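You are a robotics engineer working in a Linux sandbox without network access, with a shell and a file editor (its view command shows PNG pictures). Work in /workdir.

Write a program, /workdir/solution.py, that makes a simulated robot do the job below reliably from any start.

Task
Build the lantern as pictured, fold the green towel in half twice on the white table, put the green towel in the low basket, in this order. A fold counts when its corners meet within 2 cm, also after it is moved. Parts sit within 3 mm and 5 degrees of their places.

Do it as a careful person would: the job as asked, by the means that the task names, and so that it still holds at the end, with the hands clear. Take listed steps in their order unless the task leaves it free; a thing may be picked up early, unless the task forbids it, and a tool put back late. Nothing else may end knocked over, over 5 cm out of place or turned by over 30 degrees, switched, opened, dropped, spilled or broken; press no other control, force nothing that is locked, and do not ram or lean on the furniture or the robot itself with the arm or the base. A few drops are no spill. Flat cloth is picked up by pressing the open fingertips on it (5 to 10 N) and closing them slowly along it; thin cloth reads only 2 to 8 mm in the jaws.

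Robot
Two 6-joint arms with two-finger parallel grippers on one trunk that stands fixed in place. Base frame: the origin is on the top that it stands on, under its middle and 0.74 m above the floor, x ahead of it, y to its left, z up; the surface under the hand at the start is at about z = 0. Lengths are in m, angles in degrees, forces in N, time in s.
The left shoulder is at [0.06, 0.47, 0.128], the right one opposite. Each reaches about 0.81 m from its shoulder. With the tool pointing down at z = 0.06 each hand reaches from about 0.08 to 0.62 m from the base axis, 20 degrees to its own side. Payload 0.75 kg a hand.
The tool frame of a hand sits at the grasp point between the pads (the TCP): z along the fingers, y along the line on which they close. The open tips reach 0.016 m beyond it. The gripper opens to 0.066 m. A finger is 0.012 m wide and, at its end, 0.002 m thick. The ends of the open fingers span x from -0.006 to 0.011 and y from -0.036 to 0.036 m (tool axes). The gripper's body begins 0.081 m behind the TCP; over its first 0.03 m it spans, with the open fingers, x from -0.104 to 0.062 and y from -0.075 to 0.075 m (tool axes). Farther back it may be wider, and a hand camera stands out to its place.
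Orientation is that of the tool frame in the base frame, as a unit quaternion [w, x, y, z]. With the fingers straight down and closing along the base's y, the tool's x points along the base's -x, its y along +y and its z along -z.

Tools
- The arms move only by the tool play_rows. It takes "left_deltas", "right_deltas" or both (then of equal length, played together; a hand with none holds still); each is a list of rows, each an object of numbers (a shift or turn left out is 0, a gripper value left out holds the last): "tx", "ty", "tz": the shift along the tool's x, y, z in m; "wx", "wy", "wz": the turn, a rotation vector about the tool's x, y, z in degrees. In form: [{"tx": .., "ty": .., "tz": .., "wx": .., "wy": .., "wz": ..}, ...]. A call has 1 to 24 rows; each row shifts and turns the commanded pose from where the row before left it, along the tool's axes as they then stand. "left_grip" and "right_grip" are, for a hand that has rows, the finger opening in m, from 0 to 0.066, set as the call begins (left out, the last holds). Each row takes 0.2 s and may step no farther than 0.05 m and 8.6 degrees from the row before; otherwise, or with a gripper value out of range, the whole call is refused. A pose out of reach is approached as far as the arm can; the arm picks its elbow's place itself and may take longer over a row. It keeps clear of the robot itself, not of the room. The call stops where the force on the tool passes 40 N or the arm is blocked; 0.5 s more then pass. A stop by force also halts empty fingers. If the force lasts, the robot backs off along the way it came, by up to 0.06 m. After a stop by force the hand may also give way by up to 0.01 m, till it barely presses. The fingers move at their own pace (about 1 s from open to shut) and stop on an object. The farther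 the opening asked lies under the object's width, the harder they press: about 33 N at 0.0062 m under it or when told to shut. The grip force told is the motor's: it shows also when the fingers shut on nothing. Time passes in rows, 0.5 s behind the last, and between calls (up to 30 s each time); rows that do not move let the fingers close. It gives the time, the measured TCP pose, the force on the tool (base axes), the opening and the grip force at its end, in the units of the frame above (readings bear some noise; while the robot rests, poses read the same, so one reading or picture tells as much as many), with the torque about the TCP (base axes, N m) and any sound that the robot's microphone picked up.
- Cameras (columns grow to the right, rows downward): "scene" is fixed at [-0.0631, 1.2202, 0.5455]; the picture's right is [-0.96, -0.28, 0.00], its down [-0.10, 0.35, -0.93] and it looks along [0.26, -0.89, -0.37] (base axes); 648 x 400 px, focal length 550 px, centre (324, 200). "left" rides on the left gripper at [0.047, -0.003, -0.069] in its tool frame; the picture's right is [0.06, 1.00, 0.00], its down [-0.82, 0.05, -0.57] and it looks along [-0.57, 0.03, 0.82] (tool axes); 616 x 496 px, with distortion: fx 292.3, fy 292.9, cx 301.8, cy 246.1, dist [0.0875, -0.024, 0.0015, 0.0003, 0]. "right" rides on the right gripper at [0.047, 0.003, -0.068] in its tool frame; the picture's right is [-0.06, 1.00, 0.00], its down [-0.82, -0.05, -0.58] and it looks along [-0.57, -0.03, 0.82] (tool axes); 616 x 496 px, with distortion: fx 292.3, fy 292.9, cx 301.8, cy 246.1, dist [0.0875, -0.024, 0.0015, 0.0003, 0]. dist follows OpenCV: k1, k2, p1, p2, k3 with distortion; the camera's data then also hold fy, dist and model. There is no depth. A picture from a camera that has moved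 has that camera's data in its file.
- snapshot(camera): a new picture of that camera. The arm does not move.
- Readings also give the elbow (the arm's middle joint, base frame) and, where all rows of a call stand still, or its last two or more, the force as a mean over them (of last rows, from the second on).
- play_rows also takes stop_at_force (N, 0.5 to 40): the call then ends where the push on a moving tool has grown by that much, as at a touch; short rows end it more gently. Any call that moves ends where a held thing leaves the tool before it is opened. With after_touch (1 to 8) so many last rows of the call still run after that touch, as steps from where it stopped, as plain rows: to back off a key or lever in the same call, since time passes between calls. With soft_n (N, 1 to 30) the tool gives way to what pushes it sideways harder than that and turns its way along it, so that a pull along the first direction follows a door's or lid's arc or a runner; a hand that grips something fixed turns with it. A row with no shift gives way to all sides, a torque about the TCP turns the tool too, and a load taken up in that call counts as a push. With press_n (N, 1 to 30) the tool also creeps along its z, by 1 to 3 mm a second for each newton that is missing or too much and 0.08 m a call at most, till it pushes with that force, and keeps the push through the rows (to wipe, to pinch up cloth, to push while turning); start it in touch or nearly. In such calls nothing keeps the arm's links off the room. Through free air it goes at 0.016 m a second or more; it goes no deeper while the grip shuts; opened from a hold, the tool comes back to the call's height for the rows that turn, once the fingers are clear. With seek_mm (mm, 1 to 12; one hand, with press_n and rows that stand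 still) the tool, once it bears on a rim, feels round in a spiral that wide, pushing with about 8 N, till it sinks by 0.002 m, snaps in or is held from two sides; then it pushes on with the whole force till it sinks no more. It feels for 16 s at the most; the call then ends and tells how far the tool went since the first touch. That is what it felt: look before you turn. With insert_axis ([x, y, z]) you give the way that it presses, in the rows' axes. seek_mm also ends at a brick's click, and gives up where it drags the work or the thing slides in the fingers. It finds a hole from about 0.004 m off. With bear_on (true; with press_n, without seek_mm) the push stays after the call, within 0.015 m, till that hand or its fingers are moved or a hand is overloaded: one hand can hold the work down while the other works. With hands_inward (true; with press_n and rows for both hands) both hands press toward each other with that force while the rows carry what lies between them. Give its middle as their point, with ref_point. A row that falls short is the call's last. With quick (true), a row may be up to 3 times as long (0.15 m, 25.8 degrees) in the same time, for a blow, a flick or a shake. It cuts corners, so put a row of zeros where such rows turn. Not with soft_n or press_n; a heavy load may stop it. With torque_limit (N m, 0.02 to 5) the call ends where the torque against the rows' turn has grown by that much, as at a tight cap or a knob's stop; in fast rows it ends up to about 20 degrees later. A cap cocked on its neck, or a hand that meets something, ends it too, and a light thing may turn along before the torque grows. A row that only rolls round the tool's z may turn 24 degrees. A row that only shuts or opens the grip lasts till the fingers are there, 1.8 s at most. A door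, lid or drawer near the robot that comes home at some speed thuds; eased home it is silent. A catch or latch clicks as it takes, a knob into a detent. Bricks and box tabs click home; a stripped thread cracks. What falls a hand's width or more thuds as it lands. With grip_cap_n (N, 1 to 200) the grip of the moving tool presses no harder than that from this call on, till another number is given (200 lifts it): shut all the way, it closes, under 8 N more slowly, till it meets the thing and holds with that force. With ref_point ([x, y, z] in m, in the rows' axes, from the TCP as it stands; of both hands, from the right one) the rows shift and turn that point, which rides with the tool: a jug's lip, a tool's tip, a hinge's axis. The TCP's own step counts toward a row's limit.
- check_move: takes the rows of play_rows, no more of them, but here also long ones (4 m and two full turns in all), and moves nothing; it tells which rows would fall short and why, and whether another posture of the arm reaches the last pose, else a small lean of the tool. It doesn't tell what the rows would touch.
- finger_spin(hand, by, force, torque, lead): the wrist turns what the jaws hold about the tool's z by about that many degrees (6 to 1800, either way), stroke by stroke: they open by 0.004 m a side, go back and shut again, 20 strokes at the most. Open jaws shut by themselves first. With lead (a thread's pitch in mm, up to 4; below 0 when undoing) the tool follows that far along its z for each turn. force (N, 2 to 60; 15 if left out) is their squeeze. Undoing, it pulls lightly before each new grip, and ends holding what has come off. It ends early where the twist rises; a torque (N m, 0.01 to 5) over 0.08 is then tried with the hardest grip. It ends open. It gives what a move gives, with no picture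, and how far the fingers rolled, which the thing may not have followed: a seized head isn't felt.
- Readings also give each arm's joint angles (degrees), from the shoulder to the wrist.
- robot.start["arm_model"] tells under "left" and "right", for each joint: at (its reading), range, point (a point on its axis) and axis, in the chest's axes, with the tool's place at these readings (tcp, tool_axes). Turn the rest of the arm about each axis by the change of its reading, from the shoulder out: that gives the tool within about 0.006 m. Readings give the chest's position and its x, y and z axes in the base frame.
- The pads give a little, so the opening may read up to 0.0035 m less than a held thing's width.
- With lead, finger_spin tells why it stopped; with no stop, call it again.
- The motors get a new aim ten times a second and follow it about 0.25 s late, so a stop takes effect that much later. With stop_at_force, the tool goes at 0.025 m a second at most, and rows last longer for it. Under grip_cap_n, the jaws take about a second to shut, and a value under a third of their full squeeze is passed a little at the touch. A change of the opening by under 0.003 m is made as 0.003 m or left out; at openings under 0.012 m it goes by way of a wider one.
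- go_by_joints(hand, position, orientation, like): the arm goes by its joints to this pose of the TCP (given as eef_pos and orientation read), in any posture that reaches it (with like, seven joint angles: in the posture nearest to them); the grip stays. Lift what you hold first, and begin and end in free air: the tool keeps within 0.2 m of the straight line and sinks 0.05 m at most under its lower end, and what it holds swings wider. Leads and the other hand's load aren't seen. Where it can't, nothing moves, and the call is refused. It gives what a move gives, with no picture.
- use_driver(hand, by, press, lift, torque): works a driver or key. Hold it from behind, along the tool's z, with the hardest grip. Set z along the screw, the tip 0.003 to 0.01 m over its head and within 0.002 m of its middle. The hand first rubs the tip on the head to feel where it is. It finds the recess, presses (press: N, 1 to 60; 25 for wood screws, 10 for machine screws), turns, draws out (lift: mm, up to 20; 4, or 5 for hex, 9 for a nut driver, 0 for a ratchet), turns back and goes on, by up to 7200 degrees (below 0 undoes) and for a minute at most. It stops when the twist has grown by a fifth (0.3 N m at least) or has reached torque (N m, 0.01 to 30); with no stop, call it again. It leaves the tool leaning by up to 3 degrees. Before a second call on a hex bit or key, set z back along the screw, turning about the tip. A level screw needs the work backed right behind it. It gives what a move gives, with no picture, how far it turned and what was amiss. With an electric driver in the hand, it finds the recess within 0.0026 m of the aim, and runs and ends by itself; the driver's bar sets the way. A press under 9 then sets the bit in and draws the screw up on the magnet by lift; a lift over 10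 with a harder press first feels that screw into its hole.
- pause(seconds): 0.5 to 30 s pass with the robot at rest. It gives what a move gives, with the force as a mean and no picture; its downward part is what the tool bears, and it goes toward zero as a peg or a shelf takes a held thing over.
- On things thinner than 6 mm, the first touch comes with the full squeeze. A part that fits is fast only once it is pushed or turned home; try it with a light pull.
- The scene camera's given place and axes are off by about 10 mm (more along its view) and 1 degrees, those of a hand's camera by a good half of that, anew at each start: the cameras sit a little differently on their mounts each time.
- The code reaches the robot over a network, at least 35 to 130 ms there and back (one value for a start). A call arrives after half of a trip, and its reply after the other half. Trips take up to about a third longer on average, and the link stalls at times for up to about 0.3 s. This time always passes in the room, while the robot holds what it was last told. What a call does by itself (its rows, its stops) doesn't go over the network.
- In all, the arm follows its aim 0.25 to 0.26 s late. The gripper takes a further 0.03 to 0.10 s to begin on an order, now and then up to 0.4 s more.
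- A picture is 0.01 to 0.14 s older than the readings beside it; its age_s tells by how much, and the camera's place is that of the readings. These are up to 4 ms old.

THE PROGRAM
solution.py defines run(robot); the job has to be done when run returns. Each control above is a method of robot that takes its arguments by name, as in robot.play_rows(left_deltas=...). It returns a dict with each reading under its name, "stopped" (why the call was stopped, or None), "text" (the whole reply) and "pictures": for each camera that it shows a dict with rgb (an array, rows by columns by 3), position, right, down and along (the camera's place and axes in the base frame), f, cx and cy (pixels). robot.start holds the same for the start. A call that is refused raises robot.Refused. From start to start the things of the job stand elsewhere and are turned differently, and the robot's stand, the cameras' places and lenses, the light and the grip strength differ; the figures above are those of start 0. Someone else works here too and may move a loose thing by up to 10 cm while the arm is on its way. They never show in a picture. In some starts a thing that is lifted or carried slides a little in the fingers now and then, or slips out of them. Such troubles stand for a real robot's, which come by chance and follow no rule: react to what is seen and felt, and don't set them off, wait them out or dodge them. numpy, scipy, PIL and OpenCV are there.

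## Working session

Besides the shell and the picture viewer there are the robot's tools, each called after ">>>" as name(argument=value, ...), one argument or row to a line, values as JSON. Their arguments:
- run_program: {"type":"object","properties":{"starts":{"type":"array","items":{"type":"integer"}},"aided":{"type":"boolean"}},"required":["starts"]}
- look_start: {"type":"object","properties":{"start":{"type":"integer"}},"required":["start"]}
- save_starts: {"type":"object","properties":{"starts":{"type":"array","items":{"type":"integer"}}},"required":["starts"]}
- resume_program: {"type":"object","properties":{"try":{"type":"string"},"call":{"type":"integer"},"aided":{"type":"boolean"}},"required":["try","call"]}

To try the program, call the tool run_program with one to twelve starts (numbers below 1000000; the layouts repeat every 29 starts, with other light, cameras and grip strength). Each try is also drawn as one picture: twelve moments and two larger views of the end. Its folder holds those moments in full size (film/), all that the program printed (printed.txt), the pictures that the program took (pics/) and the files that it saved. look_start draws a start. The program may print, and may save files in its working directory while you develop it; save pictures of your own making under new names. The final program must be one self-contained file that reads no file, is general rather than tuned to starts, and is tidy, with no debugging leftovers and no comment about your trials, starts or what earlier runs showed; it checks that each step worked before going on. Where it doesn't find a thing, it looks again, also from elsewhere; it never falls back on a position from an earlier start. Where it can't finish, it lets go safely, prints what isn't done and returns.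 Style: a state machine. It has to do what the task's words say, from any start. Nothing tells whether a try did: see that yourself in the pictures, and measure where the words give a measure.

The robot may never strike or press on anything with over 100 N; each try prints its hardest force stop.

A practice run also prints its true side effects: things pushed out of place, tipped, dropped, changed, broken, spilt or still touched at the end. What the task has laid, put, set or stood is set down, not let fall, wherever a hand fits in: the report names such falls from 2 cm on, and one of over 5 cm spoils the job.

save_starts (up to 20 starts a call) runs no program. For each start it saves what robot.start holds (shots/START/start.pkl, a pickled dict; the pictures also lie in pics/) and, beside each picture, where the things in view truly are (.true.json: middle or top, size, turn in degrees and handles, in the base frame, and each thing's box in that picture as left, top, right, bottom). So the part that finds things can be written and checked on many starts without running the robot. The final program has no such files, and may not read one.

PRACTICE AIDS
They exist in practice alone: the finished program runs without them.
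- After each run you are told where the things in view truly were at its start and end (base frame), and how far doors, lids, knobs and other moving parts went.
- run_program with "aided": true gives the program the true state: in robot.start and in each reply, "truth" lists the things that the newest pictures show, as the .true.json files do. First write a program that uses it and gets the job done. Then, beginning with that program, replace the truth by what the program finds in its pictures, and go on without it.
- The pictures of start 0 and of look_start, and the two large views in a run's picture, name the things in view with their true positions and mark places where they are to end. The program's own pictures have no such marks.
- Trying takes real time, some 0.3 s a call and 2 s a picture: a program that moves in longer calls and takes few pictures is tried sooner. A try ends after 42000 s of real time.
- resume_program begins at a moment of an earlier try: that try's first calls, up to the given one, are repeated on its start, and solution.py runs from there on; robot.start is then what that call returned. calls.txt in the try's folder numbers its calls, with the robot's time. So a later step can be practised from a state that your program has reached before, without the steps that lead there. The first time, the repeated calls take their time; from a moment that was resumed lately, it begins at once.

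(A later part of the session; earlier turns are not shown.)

View /workdir/out/m.png

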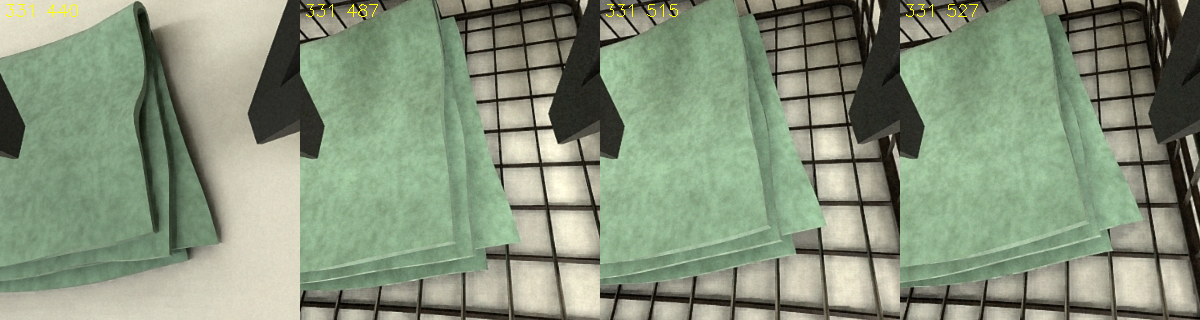

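```bash
cd /workdir && ls && cat src/70_towel.py
```

```text
bak_src_18
bak_src_19
bak_src_20
dev
final.sh
final_154.py
final_165.py
final_166.py
final_167.py
mk.sh
out
pics
runs
shots
solution.py
src
start0


# ---------------------------------------------------------------- handling the towel

LOOKOUTS = [(0.35, 0.1, 0.0), (0.35, -0.2, 0.0), (0.35, -0.45, 0.0), (0.35, 0.35, 0.0)]
# How far the towel may lie from its place, by the number of folds: ahead or back, to the left, to the right, turned.
LEEWAY = [(0.015, 0.015, 0.015, 8), (0.045, 0.025, 0.018, 12), (0.07, 0.05, 0.021, 25)]
ELBOW_ROOM = 0.312                         # how far from the right shoulder its corners have to be for picking it up
INSET = 0.018                              # how far from its tip the fingers take a corner
CORNER_OPENING = 0.058
# How far the hands aim beyond their goals and beside them. The inner layers of the second fold come out longer
# than the outer ones; the first fold is laid aside by half of that, so that both pairs of corners share it.
FIRST_AIM, SECOND_AIM = {"left": (0.022, 0.011), "right": (0.032, 0.016)}, {"left": (0.016, -0.002)}
# The way of the lower fingertip in under the folded towel: the share of the depth, and how far beside the hold.
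SLICE, SLICE_LEAN = [(-0.33, 0.105), (0.22, 0.055), (0.61, 0.022), (0.83, -0.008), (1.0, 0.006)], 42
# The way of the fingertips as they lay it in the basket: along it, share of the way across, height, lean, rows.
# The hand leans as the towel lands just as it did when it took it, so that the upper half keeps its length.
LAY = [(0.06, 0.25, 0.315, 30, 6), (0.135, 0.25, 0.222, 42, 7), (0.1, 0.3, 0.183, 42, 4), (0.028, 0.5, 0.107, 42, 6),
       (-0.03, 0.6, 0.055, 30, 5), (-0.065, 0.6, 0.038, 30, 4)]
OPEN_END, OPEN_SIDE = -1, 1                # the edges that meet at the corners of the folded towel
LEDGE = {OPEN_END: 0.0135, OPEN_SIDE: 0.0075}              # how far its uppermost layer may end short of the others there
TUG_ASIDE = {OPEN_END: -0.022, OPEN_SIDE: 0.028}
TUG_LEAN, TUG_STROKE = 15, 0.014
EMPTY = 0.001                              # fingers that shut farther than this hold no cloth
HOLDING = {1: 0.002, 2: 0.004, 4: 0.0085}  # and farther than this, not all of so many layers


def within_reach(arm, tips, R):
    """The hand with its fingertips at a point, leaning away from the shoulder as far as that takes."""
    for lean in range(0, 61):
        pose = tips_at(tips, turned(direction(arm.bearing(tips) - 90) * lean) @ R)
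        joints = arm.joints_for(pose)
        if joints is not None and joints[2] > 36:
            return pose
    raise Trouble(f"the {arm.side} hand cannot reach {tips.round(3)}")


def at_ease(arm, *poses):
    """Whether the arm reaches these poses with some way left in every joint."""
    joints = [arm.joints_for(pose, margin=4) for pose in poses]
    return all(q is not None and q[2] > 36 for q in joints)


def track(arm, stops):
    """Rows that take the fingertips through these (point, axes, number of rows)."""
    last, path = Pose(arm.target.outward(TIPS), arm.target.R), []
    for point, R, count in stops:
        goal = Pose(point, within_reach(arm, point, R).R)
        between = [last.toward(goal, (i + 1) / count) for i in range(count)]
        path += [arm.needs(within_reach(arm, pose.p, pose.R)) for pose in between]
        last = goal
    return path


def rise_angle(layers, opening):
    """The lean at which one fingertip stands on the table and the other on so many layers."""
    return np.degrees(np.arcsin(min(0.5, (0.0035, 0.0055)[layers - 1] / max(opening, MM))))


def edge_at(rim, across):
    """How far inward the towel begins at a place beside a corner."""
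    inward = rim[(np.abs(rim[:, 1] - across) < 0.008) & (np.abs(rim[:, 0]) < 0.02), 0]
    return inward.mean() - 0.001 if len(inward) else 0.0


class Pinch:
    """A hand's hold on an edge of the towel: the outer finger comes from beside it, the inner one from above."""

    def __init__(self, arm, inward, facing, aside=0.0, depth=0.04, opening=0.055):
        self.arm, self.inward, self.opening = arm, inward, opening
        self.along, self.across = direction(inward), direction(inward + 90)
        self.facing = facing               # where the camera looks, from the inward heading
        self.aside = aside                 # how far the hold is from the corner, along `across`
        self.depth = depth                 # and how far from the edge
        self.nod = 0.0

    def axes(self, lean, nod=0.0):
        """The hand with its fingertips leaning inward, and by `nod` the way that the camera looks."""
        return turned(-self.across * lean) @ hand_axes(self.inward + self.facing, nod)

    def pose(self, tips, lean):
        return tips_at(tips, self.axes(lean, self.nod))

    def gape(self, opening, lean):
        """From between the fingertips to the tip of the inner finger."""
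        jaws = self.axes(lean, self.nod)[:, 1]
        return jaws * np.sign(jaws @ self.along) * opening / 2


class Hands:
    """What the two hands can do with cloth: look at it, slide it, take it, carry it and let it go."""

    def __init__(self, rig, lantern):
        self.rig, self.left, self.right = rig, rig.left, rig.right
        self.lantern, self.basket = lantern, None
        self.paths, self.summit = {}, 0    # the carry under way, and the row from which it goes on rather than back

    def other(self, arm):
        return self.right if arm is self.left else self.left

    def nearer_arm(self, point):
        return self.left if point[1] > 0 else self.right

    def room(self, arm, pose, opening=OPEN):
        """How far the hand in this pose stays from the other hand, the lantern, the trunk, the basket and the table's back."""
        points, others = pose.outward(hand_hull(opening)), self.other(arm).target.outward(hand_hull(0.0))
        posts = np.array([(*self.lantern[:2], FOOT.radius, SEAT[CROWN] + CROWN.height), (0, 0, 0.05, 0.5)])
        return min(np.linalg.norm(points[:, None] - others, axis=2).min() - 0.025, clearance(points, posts),
                   self.basket.clearance(points) - 0.004, (0.545 + 0.3 * points[:, 2] - points[:, 0]).min())

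    def reach(self, arm, pose):
        """Goes to a pose over the lantern and the basket, or just over the towel if it is near."""
        arm.travel(pose, 0.07 if length((arm.target.p - pose.p)[:2]) < 0.08 else 0.15, OPEN)

    def park(self, arm):
        bearing = -35 if arm is self.left else 35
        pose = Pose(at_height(arm.shoulder + direction(bearing) * 0.2, 0.22), hand_axes(bearing))
        if length(arm.target.p - pose.p) > 0.02:
            arm.travel(pose, 0.15, OPEN)

    def camera_over(self, arm, spot, yaw, height, lean=0):
        """The hand with its camera at this height and the spot in the part of the picture that the fingers leave free."""
        for lean in range(lean, 50, 2):
            R = hand_axes(yaw, lean)
            eye = at_height(spot, height) - direction(yaw) * height * np.tan(np.radians(lean + 14))
            pose = Pose(eye - R @ arm.mount.p, R)
            if arm.reaches(pose) and arm.needs(pose)[2] > 34:
                return pose
        raise Trouble(f"the {arm.side} hand cannot look at {spot.round(3)}")

    def look_at(self, spot):
        arm = self.nearer_arm(spot)
        self.park(self.other(arm))
        arm.travel(self.camera_over(arm, spot, arm.bearing(spot), 0.32), 0.15, OPEN)
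        return arm.look()

    def inspect(self, arm, corner):
        """Looks closely at a corner of the towel; gives that of the uppermost layer and that of the outline."""
        ways = []
        for aside in (0, -20, 20, -40, 40, -60, 60):
            for lean in (14, 6):
                try:
                    pose = self.camera_over(arm, corner.tip, corner.inward + aside, 0.165, lean)
                except Trouble:
                    continue
                ways += [pose] if self.room(arm, pose) > 0.015 else []
        self.reach(arm, ways[0] if ways else self.camera_over(arm, corner.tip, arm.bearing(corner.tip), 0.2))
        view = arm.look()
        lowest = Corner(at_height(corner.tip, level(1)), corner.inward)
        return find_corner(view, corner, 0.035), find_corner(view, lowest, 0.035, uppermost=False)

    def settle(self, arm, point, R, opening=None):
        """Brings the fingertips to rest at a point in free air, from above."""
        for attempt in range(5):
            arm.play(arm.ease_down(tips_at(point, R), 0.005), opening)
            if length(arm.tips - point) < 0.0012:
                break

    def touch(self, arm, point, R, opening=None):
        """Lowers the fingertips till they bear on something near this point; gives their height."""
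        self.settle(arm, point + UP * 0.013, R, opening)
        for height in point[2] + np.arange(0.003, -0.016, -0.0015):
            arm.move(tips_at(at_height(point, height), R), step=0.003, free=False)
            if arm.tips[2] > height + 0.002:
                return arm.tips[2]
        raise Trouble("the fingers find nothing to rest on")

    def slide(self, grip, goal, turn, layers):
        """Slides and turns the towel by pressing the open fingertips on it."""
        def poses(yaw, lean, z):
            return [tips_at(at_height(grip + (goal - grip) * share, z), hand_axes(yaw + turn * share, lean))
                    for share in np.linspace(0, 1, 7)]

        ways = [(lean + abs(wrapped(yaw + turn / 2 - arm.bearing(grip))) / 10, arm, yaw, lean)
                for arm in (self.left, self.right) for yaw in heading(goal - grip) + np.array([0, 180]) for lean in range(0, 46, 3)
                if at_ease(arm, *poses(yaw, lean, 0.0), *poses(yaw, lean, 0.06))]
        if not ways:
            raise Trouble("the towel is out of reach")
        _, arm, yaw, lean = min(ways, key=lambda way: way[0])
        self.park(self.other(arm))
        self.reach(arm, poses(yaw, lean, 0.06)[0])
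        height = self.touch(arm, at_height(grip, layers * LAYER), hand_axes(yaw, lean)) - 0.0035
        arm.move(*poses(yaw, lean, height), step=0.008, free=False)
        note("slid", arm.side, lean, grip / MM, (goal - grip) / MM, turn, (arm.tips - goal) / MM, arm.force)
        arm.move(arm.target.shifted(UP * 0.05), step=0.01)

    def way_to(self, arm, corner):
        """The hand's axes for a corner: the fingers close across it, and lean only along it."""
        ways = []
        for half_turn in (0, 180):
            for skew in range(-15, 16, 5):
                for lean in range(-21, 46, 3):
                    poses = [tips_at(corner.inset(INSET) + UP * z, hand_axes(corner.inward + half_turn + skew, lean)) for z in (0, 0.05)]
                    if at_ease(arm, *poses):
                        room = min(0.02, *(self.room(arm, pose, CORNER_OPENING) for pose in poses))
                        awkward = abs(lean) * (2 if lean < 0 else 1) + 1.5 * abs(skew) + half_turn / 10 + abs(arm.needs(poses[0])[5]) / 10
                        ways += [(awkward - 2 * room / MM, poses[0].R)] if room > 0 else []
        if not ways:
            raise Trouble("a corner of the towel is out of reach")
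        return min(ways, key=lambda way: way[0])[1]

    def take(self, arm, corner, below=0):
        """Takes a corner from above: one that lies within the towel, or one with so many layers right under it."""
        for attempt in range(2):
            R = self.way_to(arm, corner)
            self.reach(arm, tips_at(corner.inset(INSET) + UP * 0.05, R))
            guess, corner = corner, find_corner(arm.look(), corner, 0.04)
            if corner is None:
                raise Trouble("a corner of the towel is not where it was")
            if length(corner.tip - guess.tip) < 0.025 and abs(wrapped(corner.inward - guess.inward)) < 15:
                break
        place, beside = corner.inset(INSET), at_height(corner.inset(-0.025), 0)
        under = self.touch(arm, beside if below else at_height(place, LAYER), R, CORNER_OPENING) + below * LAYER
        self.settle(arm, at_height(place, under + 0.02), R)
        lowest = min(under + 0.0015, level(below + 2))                 # the fingers shut just clear of the cloth below
        for height in np.arange(under + 0.0045, lowest, -0.0014):
            path = arm.line(tips_at(at_height(place, height + 0.0005), R), step=0.002)
            arm.play([None] * 3 * (arm.opening < 0.02) + path, CORNER_OPENING, free=False)
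            if arm.tips[2] > height + 0.0005:
                arm.move(arm.target.shifted(UP * (height - arm.tips[2])), step=0.0015, free=False)
            if arm.tips[2] < lowest:
                self.settle(arm, at_height(place, height), R)
            at = arm.tips - at_height(place, under)
            arm.hold_still(5, grip=0)
            note("take", arm.side, "touch", under / MM, "shut", at / MM, "lean", 180 - Pose(R=R).tilt(), "w", arm.opening / MM)
            if arm.opening > EMPTY:
                return corner
        raise Trouble("the fingers have missed the towel")

    def sight_edge(self, pinch, corner, layers, stations):
        """Looks closely at the edge beside a corner, with a nod that suits these (inward, across, lean) of the fingertips.
        Gives a frame at the corner, with x inward, and the towel's rim in it."""
        arm, height = pinch.arm, level((layers + 1) // 2)
        frame = Pose(at_height(corner.tip, 0), about_z(pinch.inward))

        def poses(nod):
            lookout = frame.outward(np.array([0.01, np.clip(pinch.aside, -0.02, 0.02), 0])) - pinch.axes(0, max(nod, 0))[:, 2] * 0.08
            places = [(lookout, 4 * layers)] + [(frame.outward(np.array([x, y, 0])), tilt) for x, y, tilt in stations]
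            return [tips_at(place, pinch.axes(tilt, nod)) for place, tilt in places]

        for attempt in range(2):
            nods = [nod for nod in range(-30, 31, 3) if at_ease(arm, *poses(nod))]
            if not nods:
                raise Trouble("an edge of the towel is out of reach")
            pinch.nod = min(nods, key=abs)
            self.reach(arm, poses(pinch.nod)[0])
            view = arm.look()
            guess, corner = corner, find_corner(view, Corner(at_height(corner.tip, height), corner.inward), 0.035, uppermost=False)
            if corner is None:
                raise Trouble("a corner of the towel is not where it was")
            frame = Pose(at_height(corner.tip, 0), frame.R)
            if length((corner.tip - guess.tip)[:2]) < 0.025:
                break
        return frame, frame.inward(np.pad(Spread([view], height).rim, ((0, 0), (0, 1))))

    def straddle(self, pinch, corner, layers):
        """Sets the open fingers astride the edge beside a corner and presses them down."""
        arm, lean = pinch.arm, rise_angle(layers, pinch.opening)
        scooping = [(pinch.depth, pinch.aside, rise_angle(layers, 0))] if layers > 1 else []
        frame, rim = self.sight_edge(pinch, corner, layers, [(0.01, pinch.aside, lean)] + scooping)
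        edge, R = frame.outward(np.array([edge_at(rim, pinch.aside), pinch.aside, 0])), pinch.axes(lean, pinch.nod)
< truncated lines 280-348 >
....paths, {}
        if any(EMPTY < arm.opening < 0.03 for arm in paths):
            row = int(np.mean([np.abs(np.array(path) - arm.joints).sum(1).argmin() for arm, path in paths.items()]))
            self.rig.play({arm: path[row:] if row > self.summit else path[row:0:-1] for arm, path in paths.items()}, {}, free=False)
        for arm in (self.left, self.right):
            if EMPTY < arm.opening < 0.03 and arm.tips[2] > 0.1:
                arm.play(track(arm, [(at_height(arm.tips, 0.09), arm.target.R, 12)]), free=False)
            if arm.opening < 0.03 or arm.tips[2] < 0.03:
                self.release(arm, opening=max(0.04, arm.opening), away=-arm.target.R[:, 2] * 0.06)


class Towel:
    """The towel's part of the job. The first fold goes from far to near, the second from left to right."""

    def __init__(self, rig, lantern):
        self.hands, self.left, self.right = Hands(rig, lantern), rig.left, rig.right
        self.rig = rig
        self.spread = None                 # the towel as last seen
        self.size = None                   # of the open towel
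        self.folds = 0
        self.goals = {}                    # the corners on which each hand has laid its own
        self.tops = {}                     # and its own, as they were seen to lie there
        self.overhang = 0.0                # how far other layers stand out beyond the lowest
        self.open_corner = None            # where all four corners lie, when it is folded twice
        self.ledges = {}                   # how far the uppermost layer was last seen to end short at each edge
        self.pinch = None                  # the hold by which the folded towel is carried

    def find_basket(self):
        hands, views = self.hands, []
        for spot in sorted(np.array(LOOKOUTS), key=lambda spot: spot[1]):
            views.append(hands.look_at(spot))
            basket = find_basket(views, spot, 3)
            if basket:
                views += [hands.look_at(basket.middle + direction(basket.turn) * end) for end in (-0.12, 0.06)]
                basket = find_basket(views, basket.middle, 4, basket.turn + np.arange(-9, 9.1, 1))
            if basket:
                hands.basket = basket
                return
        raise Trouble("the basket is not in sight")

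    def look_over(self):
        """Looks till the towel's whole outline has been seen, and tells from its size how often it is folded."""
        views, spots = [], ([self.spread.middle] if self.spread else []) + list(np.array(LOOKOUTS))
        while spots and len(views) < 10:
            views.append(self.hands.look_at(spots.pop(0)))
            spread = Spread(views, level(min(self.folds + 1, 2)))
            if spread.area > 0.01 and len(spread.unseen) < 8:
                self.spread = spread.measure()
                self.size = self.size or spread.depth * spread.width
                self.folds = int(np.clip(round(np.log2(self.size / (spread.depth * spread.width))), 0, 2))
                self.open_corner = Corner(spread.corners[0].tip, spread.turn + 45)
                note("spread", self.folds, spread.area * 1e4, spread.middle[:2] / MM, spread.turn, *[c.tip[:2] / MM for c in spread.corners])
                return spread
            if spread.area > 0.01:
                crowd = (np.linalg.norm(spread.unseen[:, None] - spread.unseen, axis=2) < 0.1).sum(1)
                spots.insert(0, at_height(spread.unseen[crowd.argmax()], 0))
        raise Trouble("the towel is not wholly in sight")

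    def flaps(self):
        """The corners that lie turned over on the open towel, each with the place where it belongs."""
        flaps = [(self.spread.flap(corner), corner.tip) for corner in self.spread.corners]
        return [(flap, place) for flap, place in flaps if flap]

    def turn_back(self, corners, below=0):
        """Each hand takes a corner and lays it out flat at its place."""
        stops = {}
        for arm, (corner, place) in corners.items():
            start = self.hands.take(arm, corner, below).tip
            way, half, R = unit(at_height(place - start, 0)), length(place - start) / 2, arm.target.R
            stops[arm] = [(at_height(start + way * (half - 0.015), max(half - 0.025, 0.035)), R, 6 + 3 * below),
                          (at_height(place - way * min(0.065, 0.8 * half), 0.035), turned(np.cross(UP, way) * 15) @ R, 7 + 3 * below)]
        self.hands.carry(stops, 1)
        self.hands.release(*stops)

    def open_flap(self):
        corner, place = self.flaps()[-1]
        arm = self.hands.nearer_arm(0.7 * corner.tip + 0.3 * place)
        self.hands.park(self.hands.other(arm))
        self.turn_back({arm: (corner, place)})

    def open_fold(self):
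        spread = self.spread
        back = direction(spread.turn) * 2 * spread.depth if self.folds == 1 else direction(spread.turn + 90) * 2 * spread.width
        self.turn_back({arm: (top, top.tip + back + unit(back) * 0.04) for arm, top in self.tops.items()}, self.folds)

    def place(self):
        """Where the towel's middle should lie for the next step: in reach, and clear of the basket and the lantern."""
        basket, half = self.hands.basket, self.spread.width / 2
        rim = basket.frame.outward(np.array([[-1, 1, 0], [1, 1, 0]]) * [basket.LENGTH / 2, basket.WIDTH / 2, 0])[:, 1].max()
        right_end = max(min(-0.16, self.hands.lantern[1] - 0.11 - 2 * half), rim + 0.155)
        return np.array([(0.325, 0.275, 0.275)[self.folds], right_end + half, 0.0])

    def out_of_place(self):
        off = (self.place() - self.spread.middle)[:2]
        along, leftward, rightward, turn = LEEWAY[self.folds]
        cramped = self.folds == 2 and length((self.open_corner.tip - self.right.shoulder)[:2]) < ELBOW_ROOM
        return cramped or abs(off[0]) > along or not -leftward < off[1] < rightward or abs(self.spread.turn) > turn

    def slide(self):
        place, middle, turn = self.place(), self.spread.middle, -self.spread.turn
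        way = place - middle
        if length(way) < 0.03 and abs(turn) > 5:                   # it is turned by drawing one end aside
            way = direction(self.spread.turn + 90) * np.sign(way[1])
        grip = middle if self.folds == 2 else self.spread.leading_spot(way, 0.038)
        self.hands.slide(grip, place + about_z(turn) @ (grip - middle), turn, 2 ** self.folds)
        self.spread.middle = place

    def fold(self, pinches, goals, span, aim, lean):
        """Lifts the pinched edge upright, sights the goals of its corners again and lays it down on them."""
        hands, layers = self.hands, 2 ** self.folds
        arms, rows = [pinch.arm for pinch in pinches], int(span / 0.035)
        note("shut", *[arm.opening / MM for arm in arms]); tr(self, '')
        if any(arm.opening < HOLDING[layers] for arm in arms):
            raise Trouble("the fingers have missed the towel")
        self.goals = dict(zip(arms, goals))

        def stop(pinch, height, lean, rows, back=0.0, nod=0.0):
            """The fingertips with so much of the cloth hanging from them, the rest lying where it belongs."""
            height, (beyond, beside) = min(height, span / 2 - pinch.depth), aim[pinch.arm.side]
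            place = (at_height(self.goals[pinch.arm].tip, height + 0.002 + 0.006 * layers) + pinch.across * (pinch.aside + beside)
                     + pinch.along * (beyond - pinch.depth - height - back))
            return place, pinch.axes(lean, nod), rows

        hands.carry({pinch.arm: [(at_height(pinch.arm.tips, 0.025) + pinch.along * 0.015, pinch.arm.target.R, 3),
                                 stop(pinch, span, 12, rows, 0.01, -12 * self.folds)] for pinch in pinches}, 2, free=True)
        for pinch in pinches:
            expected = self.goals[pinch.arm]
            self.goals[pinch.arm] = find_corner(pinch.arm.look(), expected, 0.04, uppermost=False) or expected
            note("goal", pinch.arm.side, (self.goals[pinch.arm].tip - expected.tip)[:2] / MM)
        hands.carry({pinch.arm: [stop(pinch, span, 10, 2), stop(pinch, 0.05, -0.6 * lean, rows),
                                 stop(pinch, 0.015 + 0.005 * layers, -lean, 5)] for pinch in pinches}, 0)
        hands.release(*arms, opening=0.03, away=pinches[0].along * 0.04 + UP * 0.035)

    def fold_once(self):
        near_right, far_right, far_left, near_left = self.spread.corners
        inward, arms = self.spread.turn + 180, (self.right, self.left)
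        pinches = [Pinch(self.right, inward, -90, -0.018, opening=0.045), Pinch(self.left, inward, 90, 0.018, opening=0.045)]
        for pinch, corner in zip(pinches, (far_right, far_left)):
            self.hands.straddle(pinch, corner, 1)
        self.rig.play({arm: [None] * 5 for arm in arms}, dict.fromkeys(arms, 0), free=False)
        for pinch in pinches:              # any other hold than on a plain pleat leaves less of the edge beyond the jaws
            pinch.depth -= np.interp(pinch.arm.opening, (0.003, 0.004, 0.008), (0.005, 0.0, 0.004))
        goals = [Corner(goal.tip - direction(inward) * 0.015, goal.inward) for goal in (near_right, near_left)]
        self.fold(pinches, goals, self.spread.depth, FIRST_AIM, 35)

    def fold_twice(self):
        near_right, _, _, near_left = self.spread.corners
        pinch = Pinch(self.left, self.spread.turn - 90, 90, 0.05, 0.043, 0.049)
        self.hands.park(self.right)
        self.hands.straddle(pinch, near_left, 2)
        self.hands.scoop(pinch)
        self.fold([pinch], [near_right], self.spread.width, SECOND_AIM, 10)

    def misfit(self):
        """How far the uppermost corners lie from those below; one that doesn't show is taken to lie where it was sighted."""
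        near_right, _, _, near_left = self.spread.corners
        corners = {self.right: near_right, self.left: near_left} if self.folds == 1 else {self.left: near_right}
        self.hands.park(self.right)
        gaps, self.tops = [], {}
        for arm, corner in corners.items():
            top, outline = self.hands.inspect(arm, Corner(at_height(corner.tip, level(2 * self.folds)), corner.inward))
            if top is None or outline is None:
                raise Trouble("a corner of the fold is not to be seen")
            self.tops[arm] = top
            gaps += [length((top.tip - lower.tip)[:2]) for lower in (outline, self.goals.get(arm, outline))]
            self.overhang = (self.goals.get(arm, outline).tip - outline.tip) @ direction(self.spread.turn + 90)
            note("misfit", arm.side, (top.tip - outline.tip)[:2] / MM, (top.tip - self.goals.get(arm, outline).tip)[:2] / MM)
        self.goals = {}
        return max(gaps)

    def even_up(self, edge, floor):
        """Draws the uppermost layer farther out if it ends short of the others, as long as that helps; tells whether it did."""
        pinch = Pinch(self.right, self.open_corner.inward - 45 * edge, 90 * edge, TUG_ASIDE[edge], opening=0.032)
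        self.hands.park(self.left)
        frame, rim = self.hands.sight_edge(pinch, self.open_corner, 4, [(0.02, pinch.aside, TUG_LEAN)])
        self.spread.middle = self.spread.middle + at_height(frame.p - self.open_corner.tip, 0)
        self.open_corner.tip = frame.p
        before, self.ledges[edge] = self.ledges.get(edge, np.inf), ledge_width(self.right.look(), frame, edge, floor + level(4))
        note("ledge", self.ledges[edge] / MM)
        if not LEDGE[edge] < self.ledges[edge] < before - 0.0015:
            return False
        self.hands.tug(pinch, frame.outward(np.array([edge_at(rim, pinch.aside) + 0.005, pinch.aside, floor + 0.011])))
        return True

    def pick_up(self):
        """Takes all four layers by their open end, beside the corners, and lifts them till they hang free."""
        hands, arm, corner, self.ledges = self.hands, self.right, self.open_corner, {}
        self.pinch = pinch = Pinch(arm, self.spread.turn + 90, -90, -0.032, np.clip(0.03 + self.overhang, 0.036, 0.05))
        hands.slice_under(pinch, corner)
        note("shut", arm.opening / MM); tr(self, '')
        if arm.opening < HOLDING[4]:
            raise Trouble("the fingers have not caught all layers")
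        start = arm.tips

        def lift(*stops, free=True):
            hands.carry({arm: [(at_height(start, z) + pinch.along * inward, pinch.axes(lean, pinch.nod), rows)
                               for inward, z, lean, rows in stops]}, len(stops), free)

        lift((0.025, 0.075, 30, 5), (0.055, 0.13, 12, 5))
        strip = corner.tip + pinch.along * 0.043 - pinch.across * 0.05
        green, _, valid = cloth_from_above(arm.look(), Chart(strip - (0.03, 0.012, 0), strip + (0.03, 0.012, 0), 0.002), level(1))
        note("left behind", (green * valid).sum() / valid.sum() * 100, valid.mean() * 100)
        if (green * valid).sum() > 0.5 * valid.sum():
            lift((0.025, 0.075, 30, 5), (0.0, start[2] + 0.003, SLICE_LEAN, 5), free=False)
            self.overhang = max(self.overhang, 0.006) + 0.01
            raise Trouble("the lowest layer has stayed on the table")
        lift((0.075, 0.22, 12, 4), (0.075, 0.33, 12, 4))

    def lay_in(self):
        """Sights the basket again, lets the towel's lower end down at its far end and draws the rest toward the near end."""
        hands, arm = self.hands, self.right
        centred = self.spread.depth / 2 + self.pinch.aside

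        def over_basket(x, y, z, lean, rows):
            point, axes = hands.basket.frame.outward(np.array([x, y, z])), Pinch(arm, hands.basket.turn, -90).axes
            lean = next((less for less in range(lean, 0, -3) if at_ease(arm, tips_at(point, axes(less)))), 12)
            return point, axes(lean), rows

        views = []
        for x, y, rows in ((0.0, 0.13, 16), (0.08, 0.06, 4), (-0.08, 0.06, 5)):
            hands.carry({arm: [over_basket(x, y, 0.33, 12, rows)]}, 0, free=True)
            views.append(arm.look())
            seen = find_basket(views, hands.basket.middle, 4, hands.basket.turn + np.arange(-30, 31, 1.5))
            if seen:
                hands.basket = seen if length(seen.middle - hands.basket.middle) > 0.015 else hands.basket
                break
        stops = [over_basket(x, centred * share, z, lean, rows) for x, share, z, lean, rows in LAY]
        note("lean", *[180 - Pose(R=R).tilt() for _, R, _ in stops])
        hands.carry({arm: stops}, 0); tr(self, '')
        hands.release(arm, away=-arm.target.R[:, 2] * 0.07)

    def lies_in_basket(self):
        basket = self.hands.basket
        spread = Spread([self.hands.look_at(basket.middle + direction(basket.turn) * end) for end in (-0.1, 0.04)], 0.025)
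        note("inside", spread.area * 1e4, basket.overstep(np.pad(spread.rim, ((0, 0), (0, 1)))) / MM)
        if spread.area < 0.02 or basket.overstep(np.pad(spread.rim, ((0, 0), (0, 1)))) > 0.008:
            return False
        self.open_corner = Corner(spread.measure().corners[3].tip, spread.turn - 45)
        return True
```

```bash
cd /workdir && cat src/90_job.py && cat mk.sh final.sh && wc src/*
```

```text
# ---------------------------------------------------------------- the job

class Job:
    """The state machine. Each state does one step and names the next; trouble leads to its fallback state."""

    FALLBACK = {"survey": "survey", "place_foot": "put_back", "pick_part": "put_back", "stand_part_up": "put_back",
                "fit_part": "put_back", "check_part": "put_back", "put_back": "put_back", "find_basket": "find_basket",
                "even_end": "even_side", "even_side": "pick_up_towel", "check_basket": "finish", "even_in_basket": "finish"}
    PATIENCE = 10                          # setbacks allowed for one part or one fold
    TOLERANCE = {1: 0.021, 2: 0.045}       # how far apart the corners of each fold may seem to lie

    def __init__(self, robot):
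        self.rig = Rig(robot)
        self.lantern, self.towel = Lantern(self.rig), None
        self.state, self.setbacks, self.attempts = "survey", 0, 0
        self.parts = list(PARTS)           # still to be put in place
        self.carried = False               # whether the part in turn has been over the lantern
        self.good_folds, self.in_basket = 0, False

    def step(self):
        try:
            self.state = getattr(self, self.state)()
        except (Trouble, self.rig.robot.Refused) as trouble:
            print(f"{self.state}: {trouble}")
            note("TROUBLE", trouble)
            self.setbacks += 4 if self.state == "survey" else 1
            if self.state == "finish":
                self.state = None
            else:
                self.state = self.FALLBACK.get(self.state, "let_go") if self.setbacks <= self.PATIENCE else "finish"

    def park(self, arm, bearing):
        arm.travel(Pose(at_height(arm.shoulder + direction(bearing) * 0.24, 0.24), hand_axes(bearing)), 0.2, OPEN)

    def survey(self):
        self.park(self.rig.right, 40)
        self.lantern.survey()
        self.park(self.rig.left, 0)
        self.lantern.calibrate_other_arm(self.rig.right)
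        self.park(self.rig.right, 40)
        return "place_foot"

    def next_part(self):
        self.parts.pop(0)
        self.setbacks, self.carried = 0, False
        return "pick_part" if self.parts else "find_basket"

    def place_foot(self):
        site = self.lantern.site()
        if length((site - self.lantern.places[FOOT])[:2]) > 0.01:
            self.lantern.pick(FOOT)
            self.lantern.set_down(FOOT, site)
            if not self.lantern.find_foot(self.rig.left.look(), 0.006):
                raise Trouble("the foot does not stand where it was set down")
        return self.next_part()

    def pick_part(self):
        self.lantern.pick(self.parts[0])
        return "stand_part_up" if is_lying(Pose(R=self.lantern.tilt)) else "fit_part"

    def stand_part_up(self):
        self.lantern.set_down(self.parts[0], self.lantern.stood_at)
        return "pick_part"

    def fit_part(self):
        self.carried = True
        self.lantern.fit(self.parts[0])
        return "check_part"

    def check_part(self):
        self.carried = False
        if not self.lantern.is_seated(self.parts[0]):
            raise Trouble(f"the {self.parts[0].name} does not sit in its place")
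        self.lantern.accept(self.parts[0])
        return self.next_part()

    def put_back(self):
        fallen = self.lantern.part_lost or self.carried and not self.lantern.is_holding()
        self.lantern.put_back(self.parts[0])
        self.carried, self.lantern.part_lost = fallen, False
        if self.lantern.foot_lost:
            self.lantern.look_for(FOOT)
        if self.parts[0] is FOOT:
            return "place_foot"
        return "check_part" if fallen else "pick_part"

    def find_basket(self):
        self.towel = self.towel or Towel(self.rig, self.lantern.places[FOOT])
        self.towel.find_basket()
        return "look_at_towel"

    def look_at_towel(self):
        towel = self.towel
        towel.look_over()
        if self.good_folds == 2 and towel.hands.basket.overstep(towel.spread.middle[None]) < 0:
            return "check_basket"
        self.good_folds = min(self.good_folds, towel.folds)
        if towel.folds > self.good_folds:
            return "check_fold"
        if towel.folds == 0 and towel.flaps():
            return "open_flap"
        return "slide_towel" if towel.out_of_place() else ("fold_once", "fold_twice", "even_end")[towel.folds]

    def attempt(self, action):
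        """Does something to the towel, unless that has been tried too often."""
        self.attempts += 1
        if self.attempts > self.PATIENCE:
            self.setbacks = self.PATIENCE
            raise Trouble("the towel does not do as it should")
        action()

    def open_flap(self):
        self.attempt(self.towel.open_flap)
        return "look_at_towel"

    def slide_towel(self):
        self.attempt(self.towel.slide)
        return "look_at_towel"

    def fold_once(self):
        self.attempt(self.towel.fold_once)
        return "look_at_towel"

    def fold_twice(self):
        self.attempt(self.towel.fold_twice)
        return "look_at_towel"

    def check_fold(self):
        if self.towel.misfit() > self.TOLERANCE[self.towel.folds]:
            print("check_fold: the corners do not meet")
            return "open_fold"
        self.good_folds, self.setbacks, self.attempts = self.towel.folds, 0, 0
        return "slide_towel" if self.towel.out_of_place() else ("fold_twice", "even_end")[self.good_folds - 1]

    def open_fold(self):
        self.attempt(self.towel.open_fold)
        return "look_at_towel"

    def even_end(self):
        return "even_end" if self.towel.even_up(OPEN_END, 0.0) else "even_side"

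    def even_side(self):
        if self.towel.even_up(OPEN_SIDE, 0.0):
            return "even_side"
        return "slide_towel" if self.towel.out_of_place() else "pick_up_towel"

    def pick_up_towel(self):
        self.attempt(self.towel.pick_up)
        return "lay_in_basket"

    def lay_in_basket(self):
        self.towel.lay_in()
        return "check_basket"

    def check_basket(self):
        self.in_basket = self.towel.lies_in_basket()
        return "even_in_basket" if self.in_basket else "finish"

    def even_in_basket(self):
        return "even_in_basket" if self.towel.even_up(OPEN_END, Basket.FLOOR) else "finish"

    def let_go(self):
        self.towel.hands.let_go()
        return "find_basket" if self.good_folds == 2 else "look_at_towel"

    def finish(self):
        """Frees both hands, takes them out of the way and tells what is left undone."""
        undone = [f"the lantern's {shape.name} is not in its place" for shape in self.parts]
        undone += ["the towel is not folded twice"] * (self.good_folds < 2) + ["the towel is not in the basket"] * (not self.in_basket)
        if self.in_basket and self.towel.ledges.get(OPEN_END, np.inf) > self.TOLERANCE[1]:
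            undone.append("the corners of the towel are not seen to meet")
        print("Not done: " + "; ".join(undone) if undone else "Done.")
        if self.towel:
            self.towel.hands.let_go()
        elif self.lantern.held is not None:
            self.lantern.put_back(self.parts[0])
        self.park(self.rig.left, -20)
        self.park(self.rig.right, 20)


def run(robot):
    job = Job(robot)
    while job.state:
        job.step()
#!/bin/bash
# usage: mk.sh [python lines]  builds the practice solution.py from src/*, the practice hooks and the given lines
cd /workdir; (cat src/*.py dev/note.py dev/hooks.py; for x in "$@"; do if [ -f "$x" ]; then cat "$x"; else echo "$x"; fi; done) > solution.py; python3 -c "import ast;ast.parse(open('/workdir/solution.py').read())" && wc -l solution.py
#!/bin/bash
# builds the tidy solution.py
cd /workdir; cat src/*.py | grep -v -E '^\s*note\(|^\s*at = arm\.tips|self\.force = ' | sed -e "s/; tr(self, '')//" > solution.py
python3 -c "import ast;ast.parse(open('/workdir/solution.py').read())" && wc -l solution.py; grep -n -E 'note\(|\btr\(|truth|open\(|pickle|print\(' solution.py
   110    364   3082 src/10_geometry.py
   159    928   7559 src/20_camera.py
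   249   1409  12372 src/30_arm.py
   305   2302  17840 src/40_parts.py
   495   3410  28803 src/50_lantern.py
   201   1472  11576 src/60_cloth.py
   568   4187  34721 src/70_towel.py
   186    623   7338 src/90_job.py
  2273  14695 123291 total
```

```bash
cd /workdir && sed -n 275,352p src/70_towel.py
```

```text
                continue

    def scoop(self, pinch):
        """Shuts the fingers on two layers in stages. The inner one pins them, the outer one scoops along the table."""
        pin = pinch.arm.target.outward(TIPS) + pinch.gape(pinch.opening, rise_angle(2, pinch.opening))
        for opening, lift in ((0.037, 0), (0.026, 0), (0.014, 0), (0, 0.002)):
            lean = rise_angle(2, opening)
            self.narrow(pinch.arm, opening, pinch.pose(pin + UP * lift - pinch.gape(opening or 0.006, lean), lean), 0.007)

    def slice_under(self, pinch, corner):
        """Draws the outer fingertip along the edge and in under all four layers; then the inner one comes down on them."""
        arm, way = pinch.arm, [(share * pinch.depth, pinch.aside - beside) for share, beside in SLICE]
        frame, rim = self.sight_edge(pinch, corner, 4, [(x + 0.02, y, SLICE_LEAN) for x, y in way])
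        places = [frame.outward(np.array([x + edge_at(rim, y), y, 0])) for x, y in way]

        def outer_tip_at(place, opening=pinch.opening):
            return pinch.pose(place + pinch.gape(opening, SLICE_LEAN), SLICE_LEAN)

        start = outer_tip_at(places[0])
        if self.basket.clearance(start.outward(hand_hull(pinch.opening))) < 0.005:
            raise Trouble("the basket is in the hand's way")
        arm.play(arm.line(start.shifted(UP * 0.025)), pinch.opening)
        table = UP * (self.touch(arm, start.outward(TIPS), start.R) - start.outward(TIPS)[2] - 0.001)
        note("pinch", arm.side, "depth", pinch.depth / MM, "edge", np.array([edge_at(rim, y) for x, y in way]) / MM, "nod", pinch.nod, "touch", table[2] / MM + 1)
        arm.move(*(outer_tip_at(place + table) for place in places), step=0.005, free=False)
        for opening in (0.035, 0.02, 0):
            self.narrow(arm, opening, outer_tip_at(places[-1] + table, opening or 0.012), 0.005)

    def tug(self, pinch, pin):
        """Draws the uppermost layer toward the edge: the outer fingertip pins those that stand out, the inner one drags it."""
        arm, narrower = pinch.arm, pinch.opening - TUG_STROKE
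        start = pinch.pose(pin + pinch.gape(pinch.opening, TUG_LEAN), TUG_LEAN)
        if self.basket.overstep(pin[None]) < 0 < self.basket.overstep(start.outward(hand_hull(pinch.opening))):
            raise Trouble("the basket is in the hand's way")
        arm.play(arm.line(start.shifted(UP * 0.035)), pinch.opening)
        self.touch(arm, start.outward(TIPS), start.R)
        note("tips", (arm.target.p - start.p + pin) / MM, arm.force, "room", self.basket.overstep(start.outward(hand_hull(pinch.opening))) / MM)
        self.narrow(arm, narrower, arm.target.shifted(-pinch.gape(TUG_STROKE, TUG_LEAN)), 0.007)
        self.narrow(arm, narrower, arm.target.shifted(UP * 0.04 - pinch.along * 0.014), 0.005)

    def carry(self, stops, summit, free=False):
        """Moves the hands together through their stops; after so many of these there is no way back."""
        self.paths = {arm: [arm.aim] + track(arm, stops[arm]) for arm in stops}
        self.summit = sum(stop[2] for stop in next(iter(stops.values()))[:summit])
        note("room", *[min(self.room(a, a.true_pose(q), 0.005) for q in p[len(p) // 2:]) / MM for a, p in self.paths.items()])
        self.rig.play({arm: path[1:] for arm, path in self.paths.items()}, {}, free=free)
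        note("carried", *[(arm.tips - stops[arm][-1][0]) / MM for arm in stops], *[arm.opening / MM for arm in stops])
        self.paths = {}

    def release(self, *arms, opening=0.04, away=UP * 0.05):
        self.rig.play({arm: [None] * 4 for arm in arms}, {arm: opening for arm in arms}, free=False)
        self.rig.play({arm: track(arm, [(arm.target.outward(TIPS) + away, arm.target.R, 5)]) for arm in arms}, {})

    def let_go(self):
        """Ends a carry that was cut short, at its nearer end, and opens the hands there."""
        paths, self.paths = self.paths, {}
        if any(EMPTY < arm.opening < 0.03 for arm in paths):
            row = int(np.mean([np.abs(np.array(path) - arm.joints).sum(1).argmin() for arm, path in paths.items()]))
            self.rig.play({arm: path[row:] if row > self.summit else path[row:0:-1] for arm, path in paths.items()}, {}, free=False)
        for arm in (self.left, self.right):
            if EMPTY < arm.opening < 0.03 and arm.tips[2] > 0.1:
                arm.play(track(arm, [(at_height(arm.tips, 0.09), arm.target.R, 12)]), free=False)
            if arm.opening < 0.03 or arm.tips[2] < 0.03:
                self.release(arm, opening=max(0.04, arm.opening), away=-arm.target.R[:, 2] * 0.06)


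class Towel:
    """The towel's part of the job. The first fold goes from far to near, the second from left to right."""

    def __init__(self, rig, lantern):
        self.hands, self.left, self.right = Hands(rig, lantern), rig.left, rig.right
        self.rig = rig
        self.spread = None                 # the towel as last seen
        self.size = None                   # of the open towel
        self.folds = 0
        self.goals = {}                    # the corners on which each hand has laid its own
        self.tops = {}                     # and its own, as they were seen to lie there
        self.overhang = 0.0                # how far other layers stand out beyond the lowest
```

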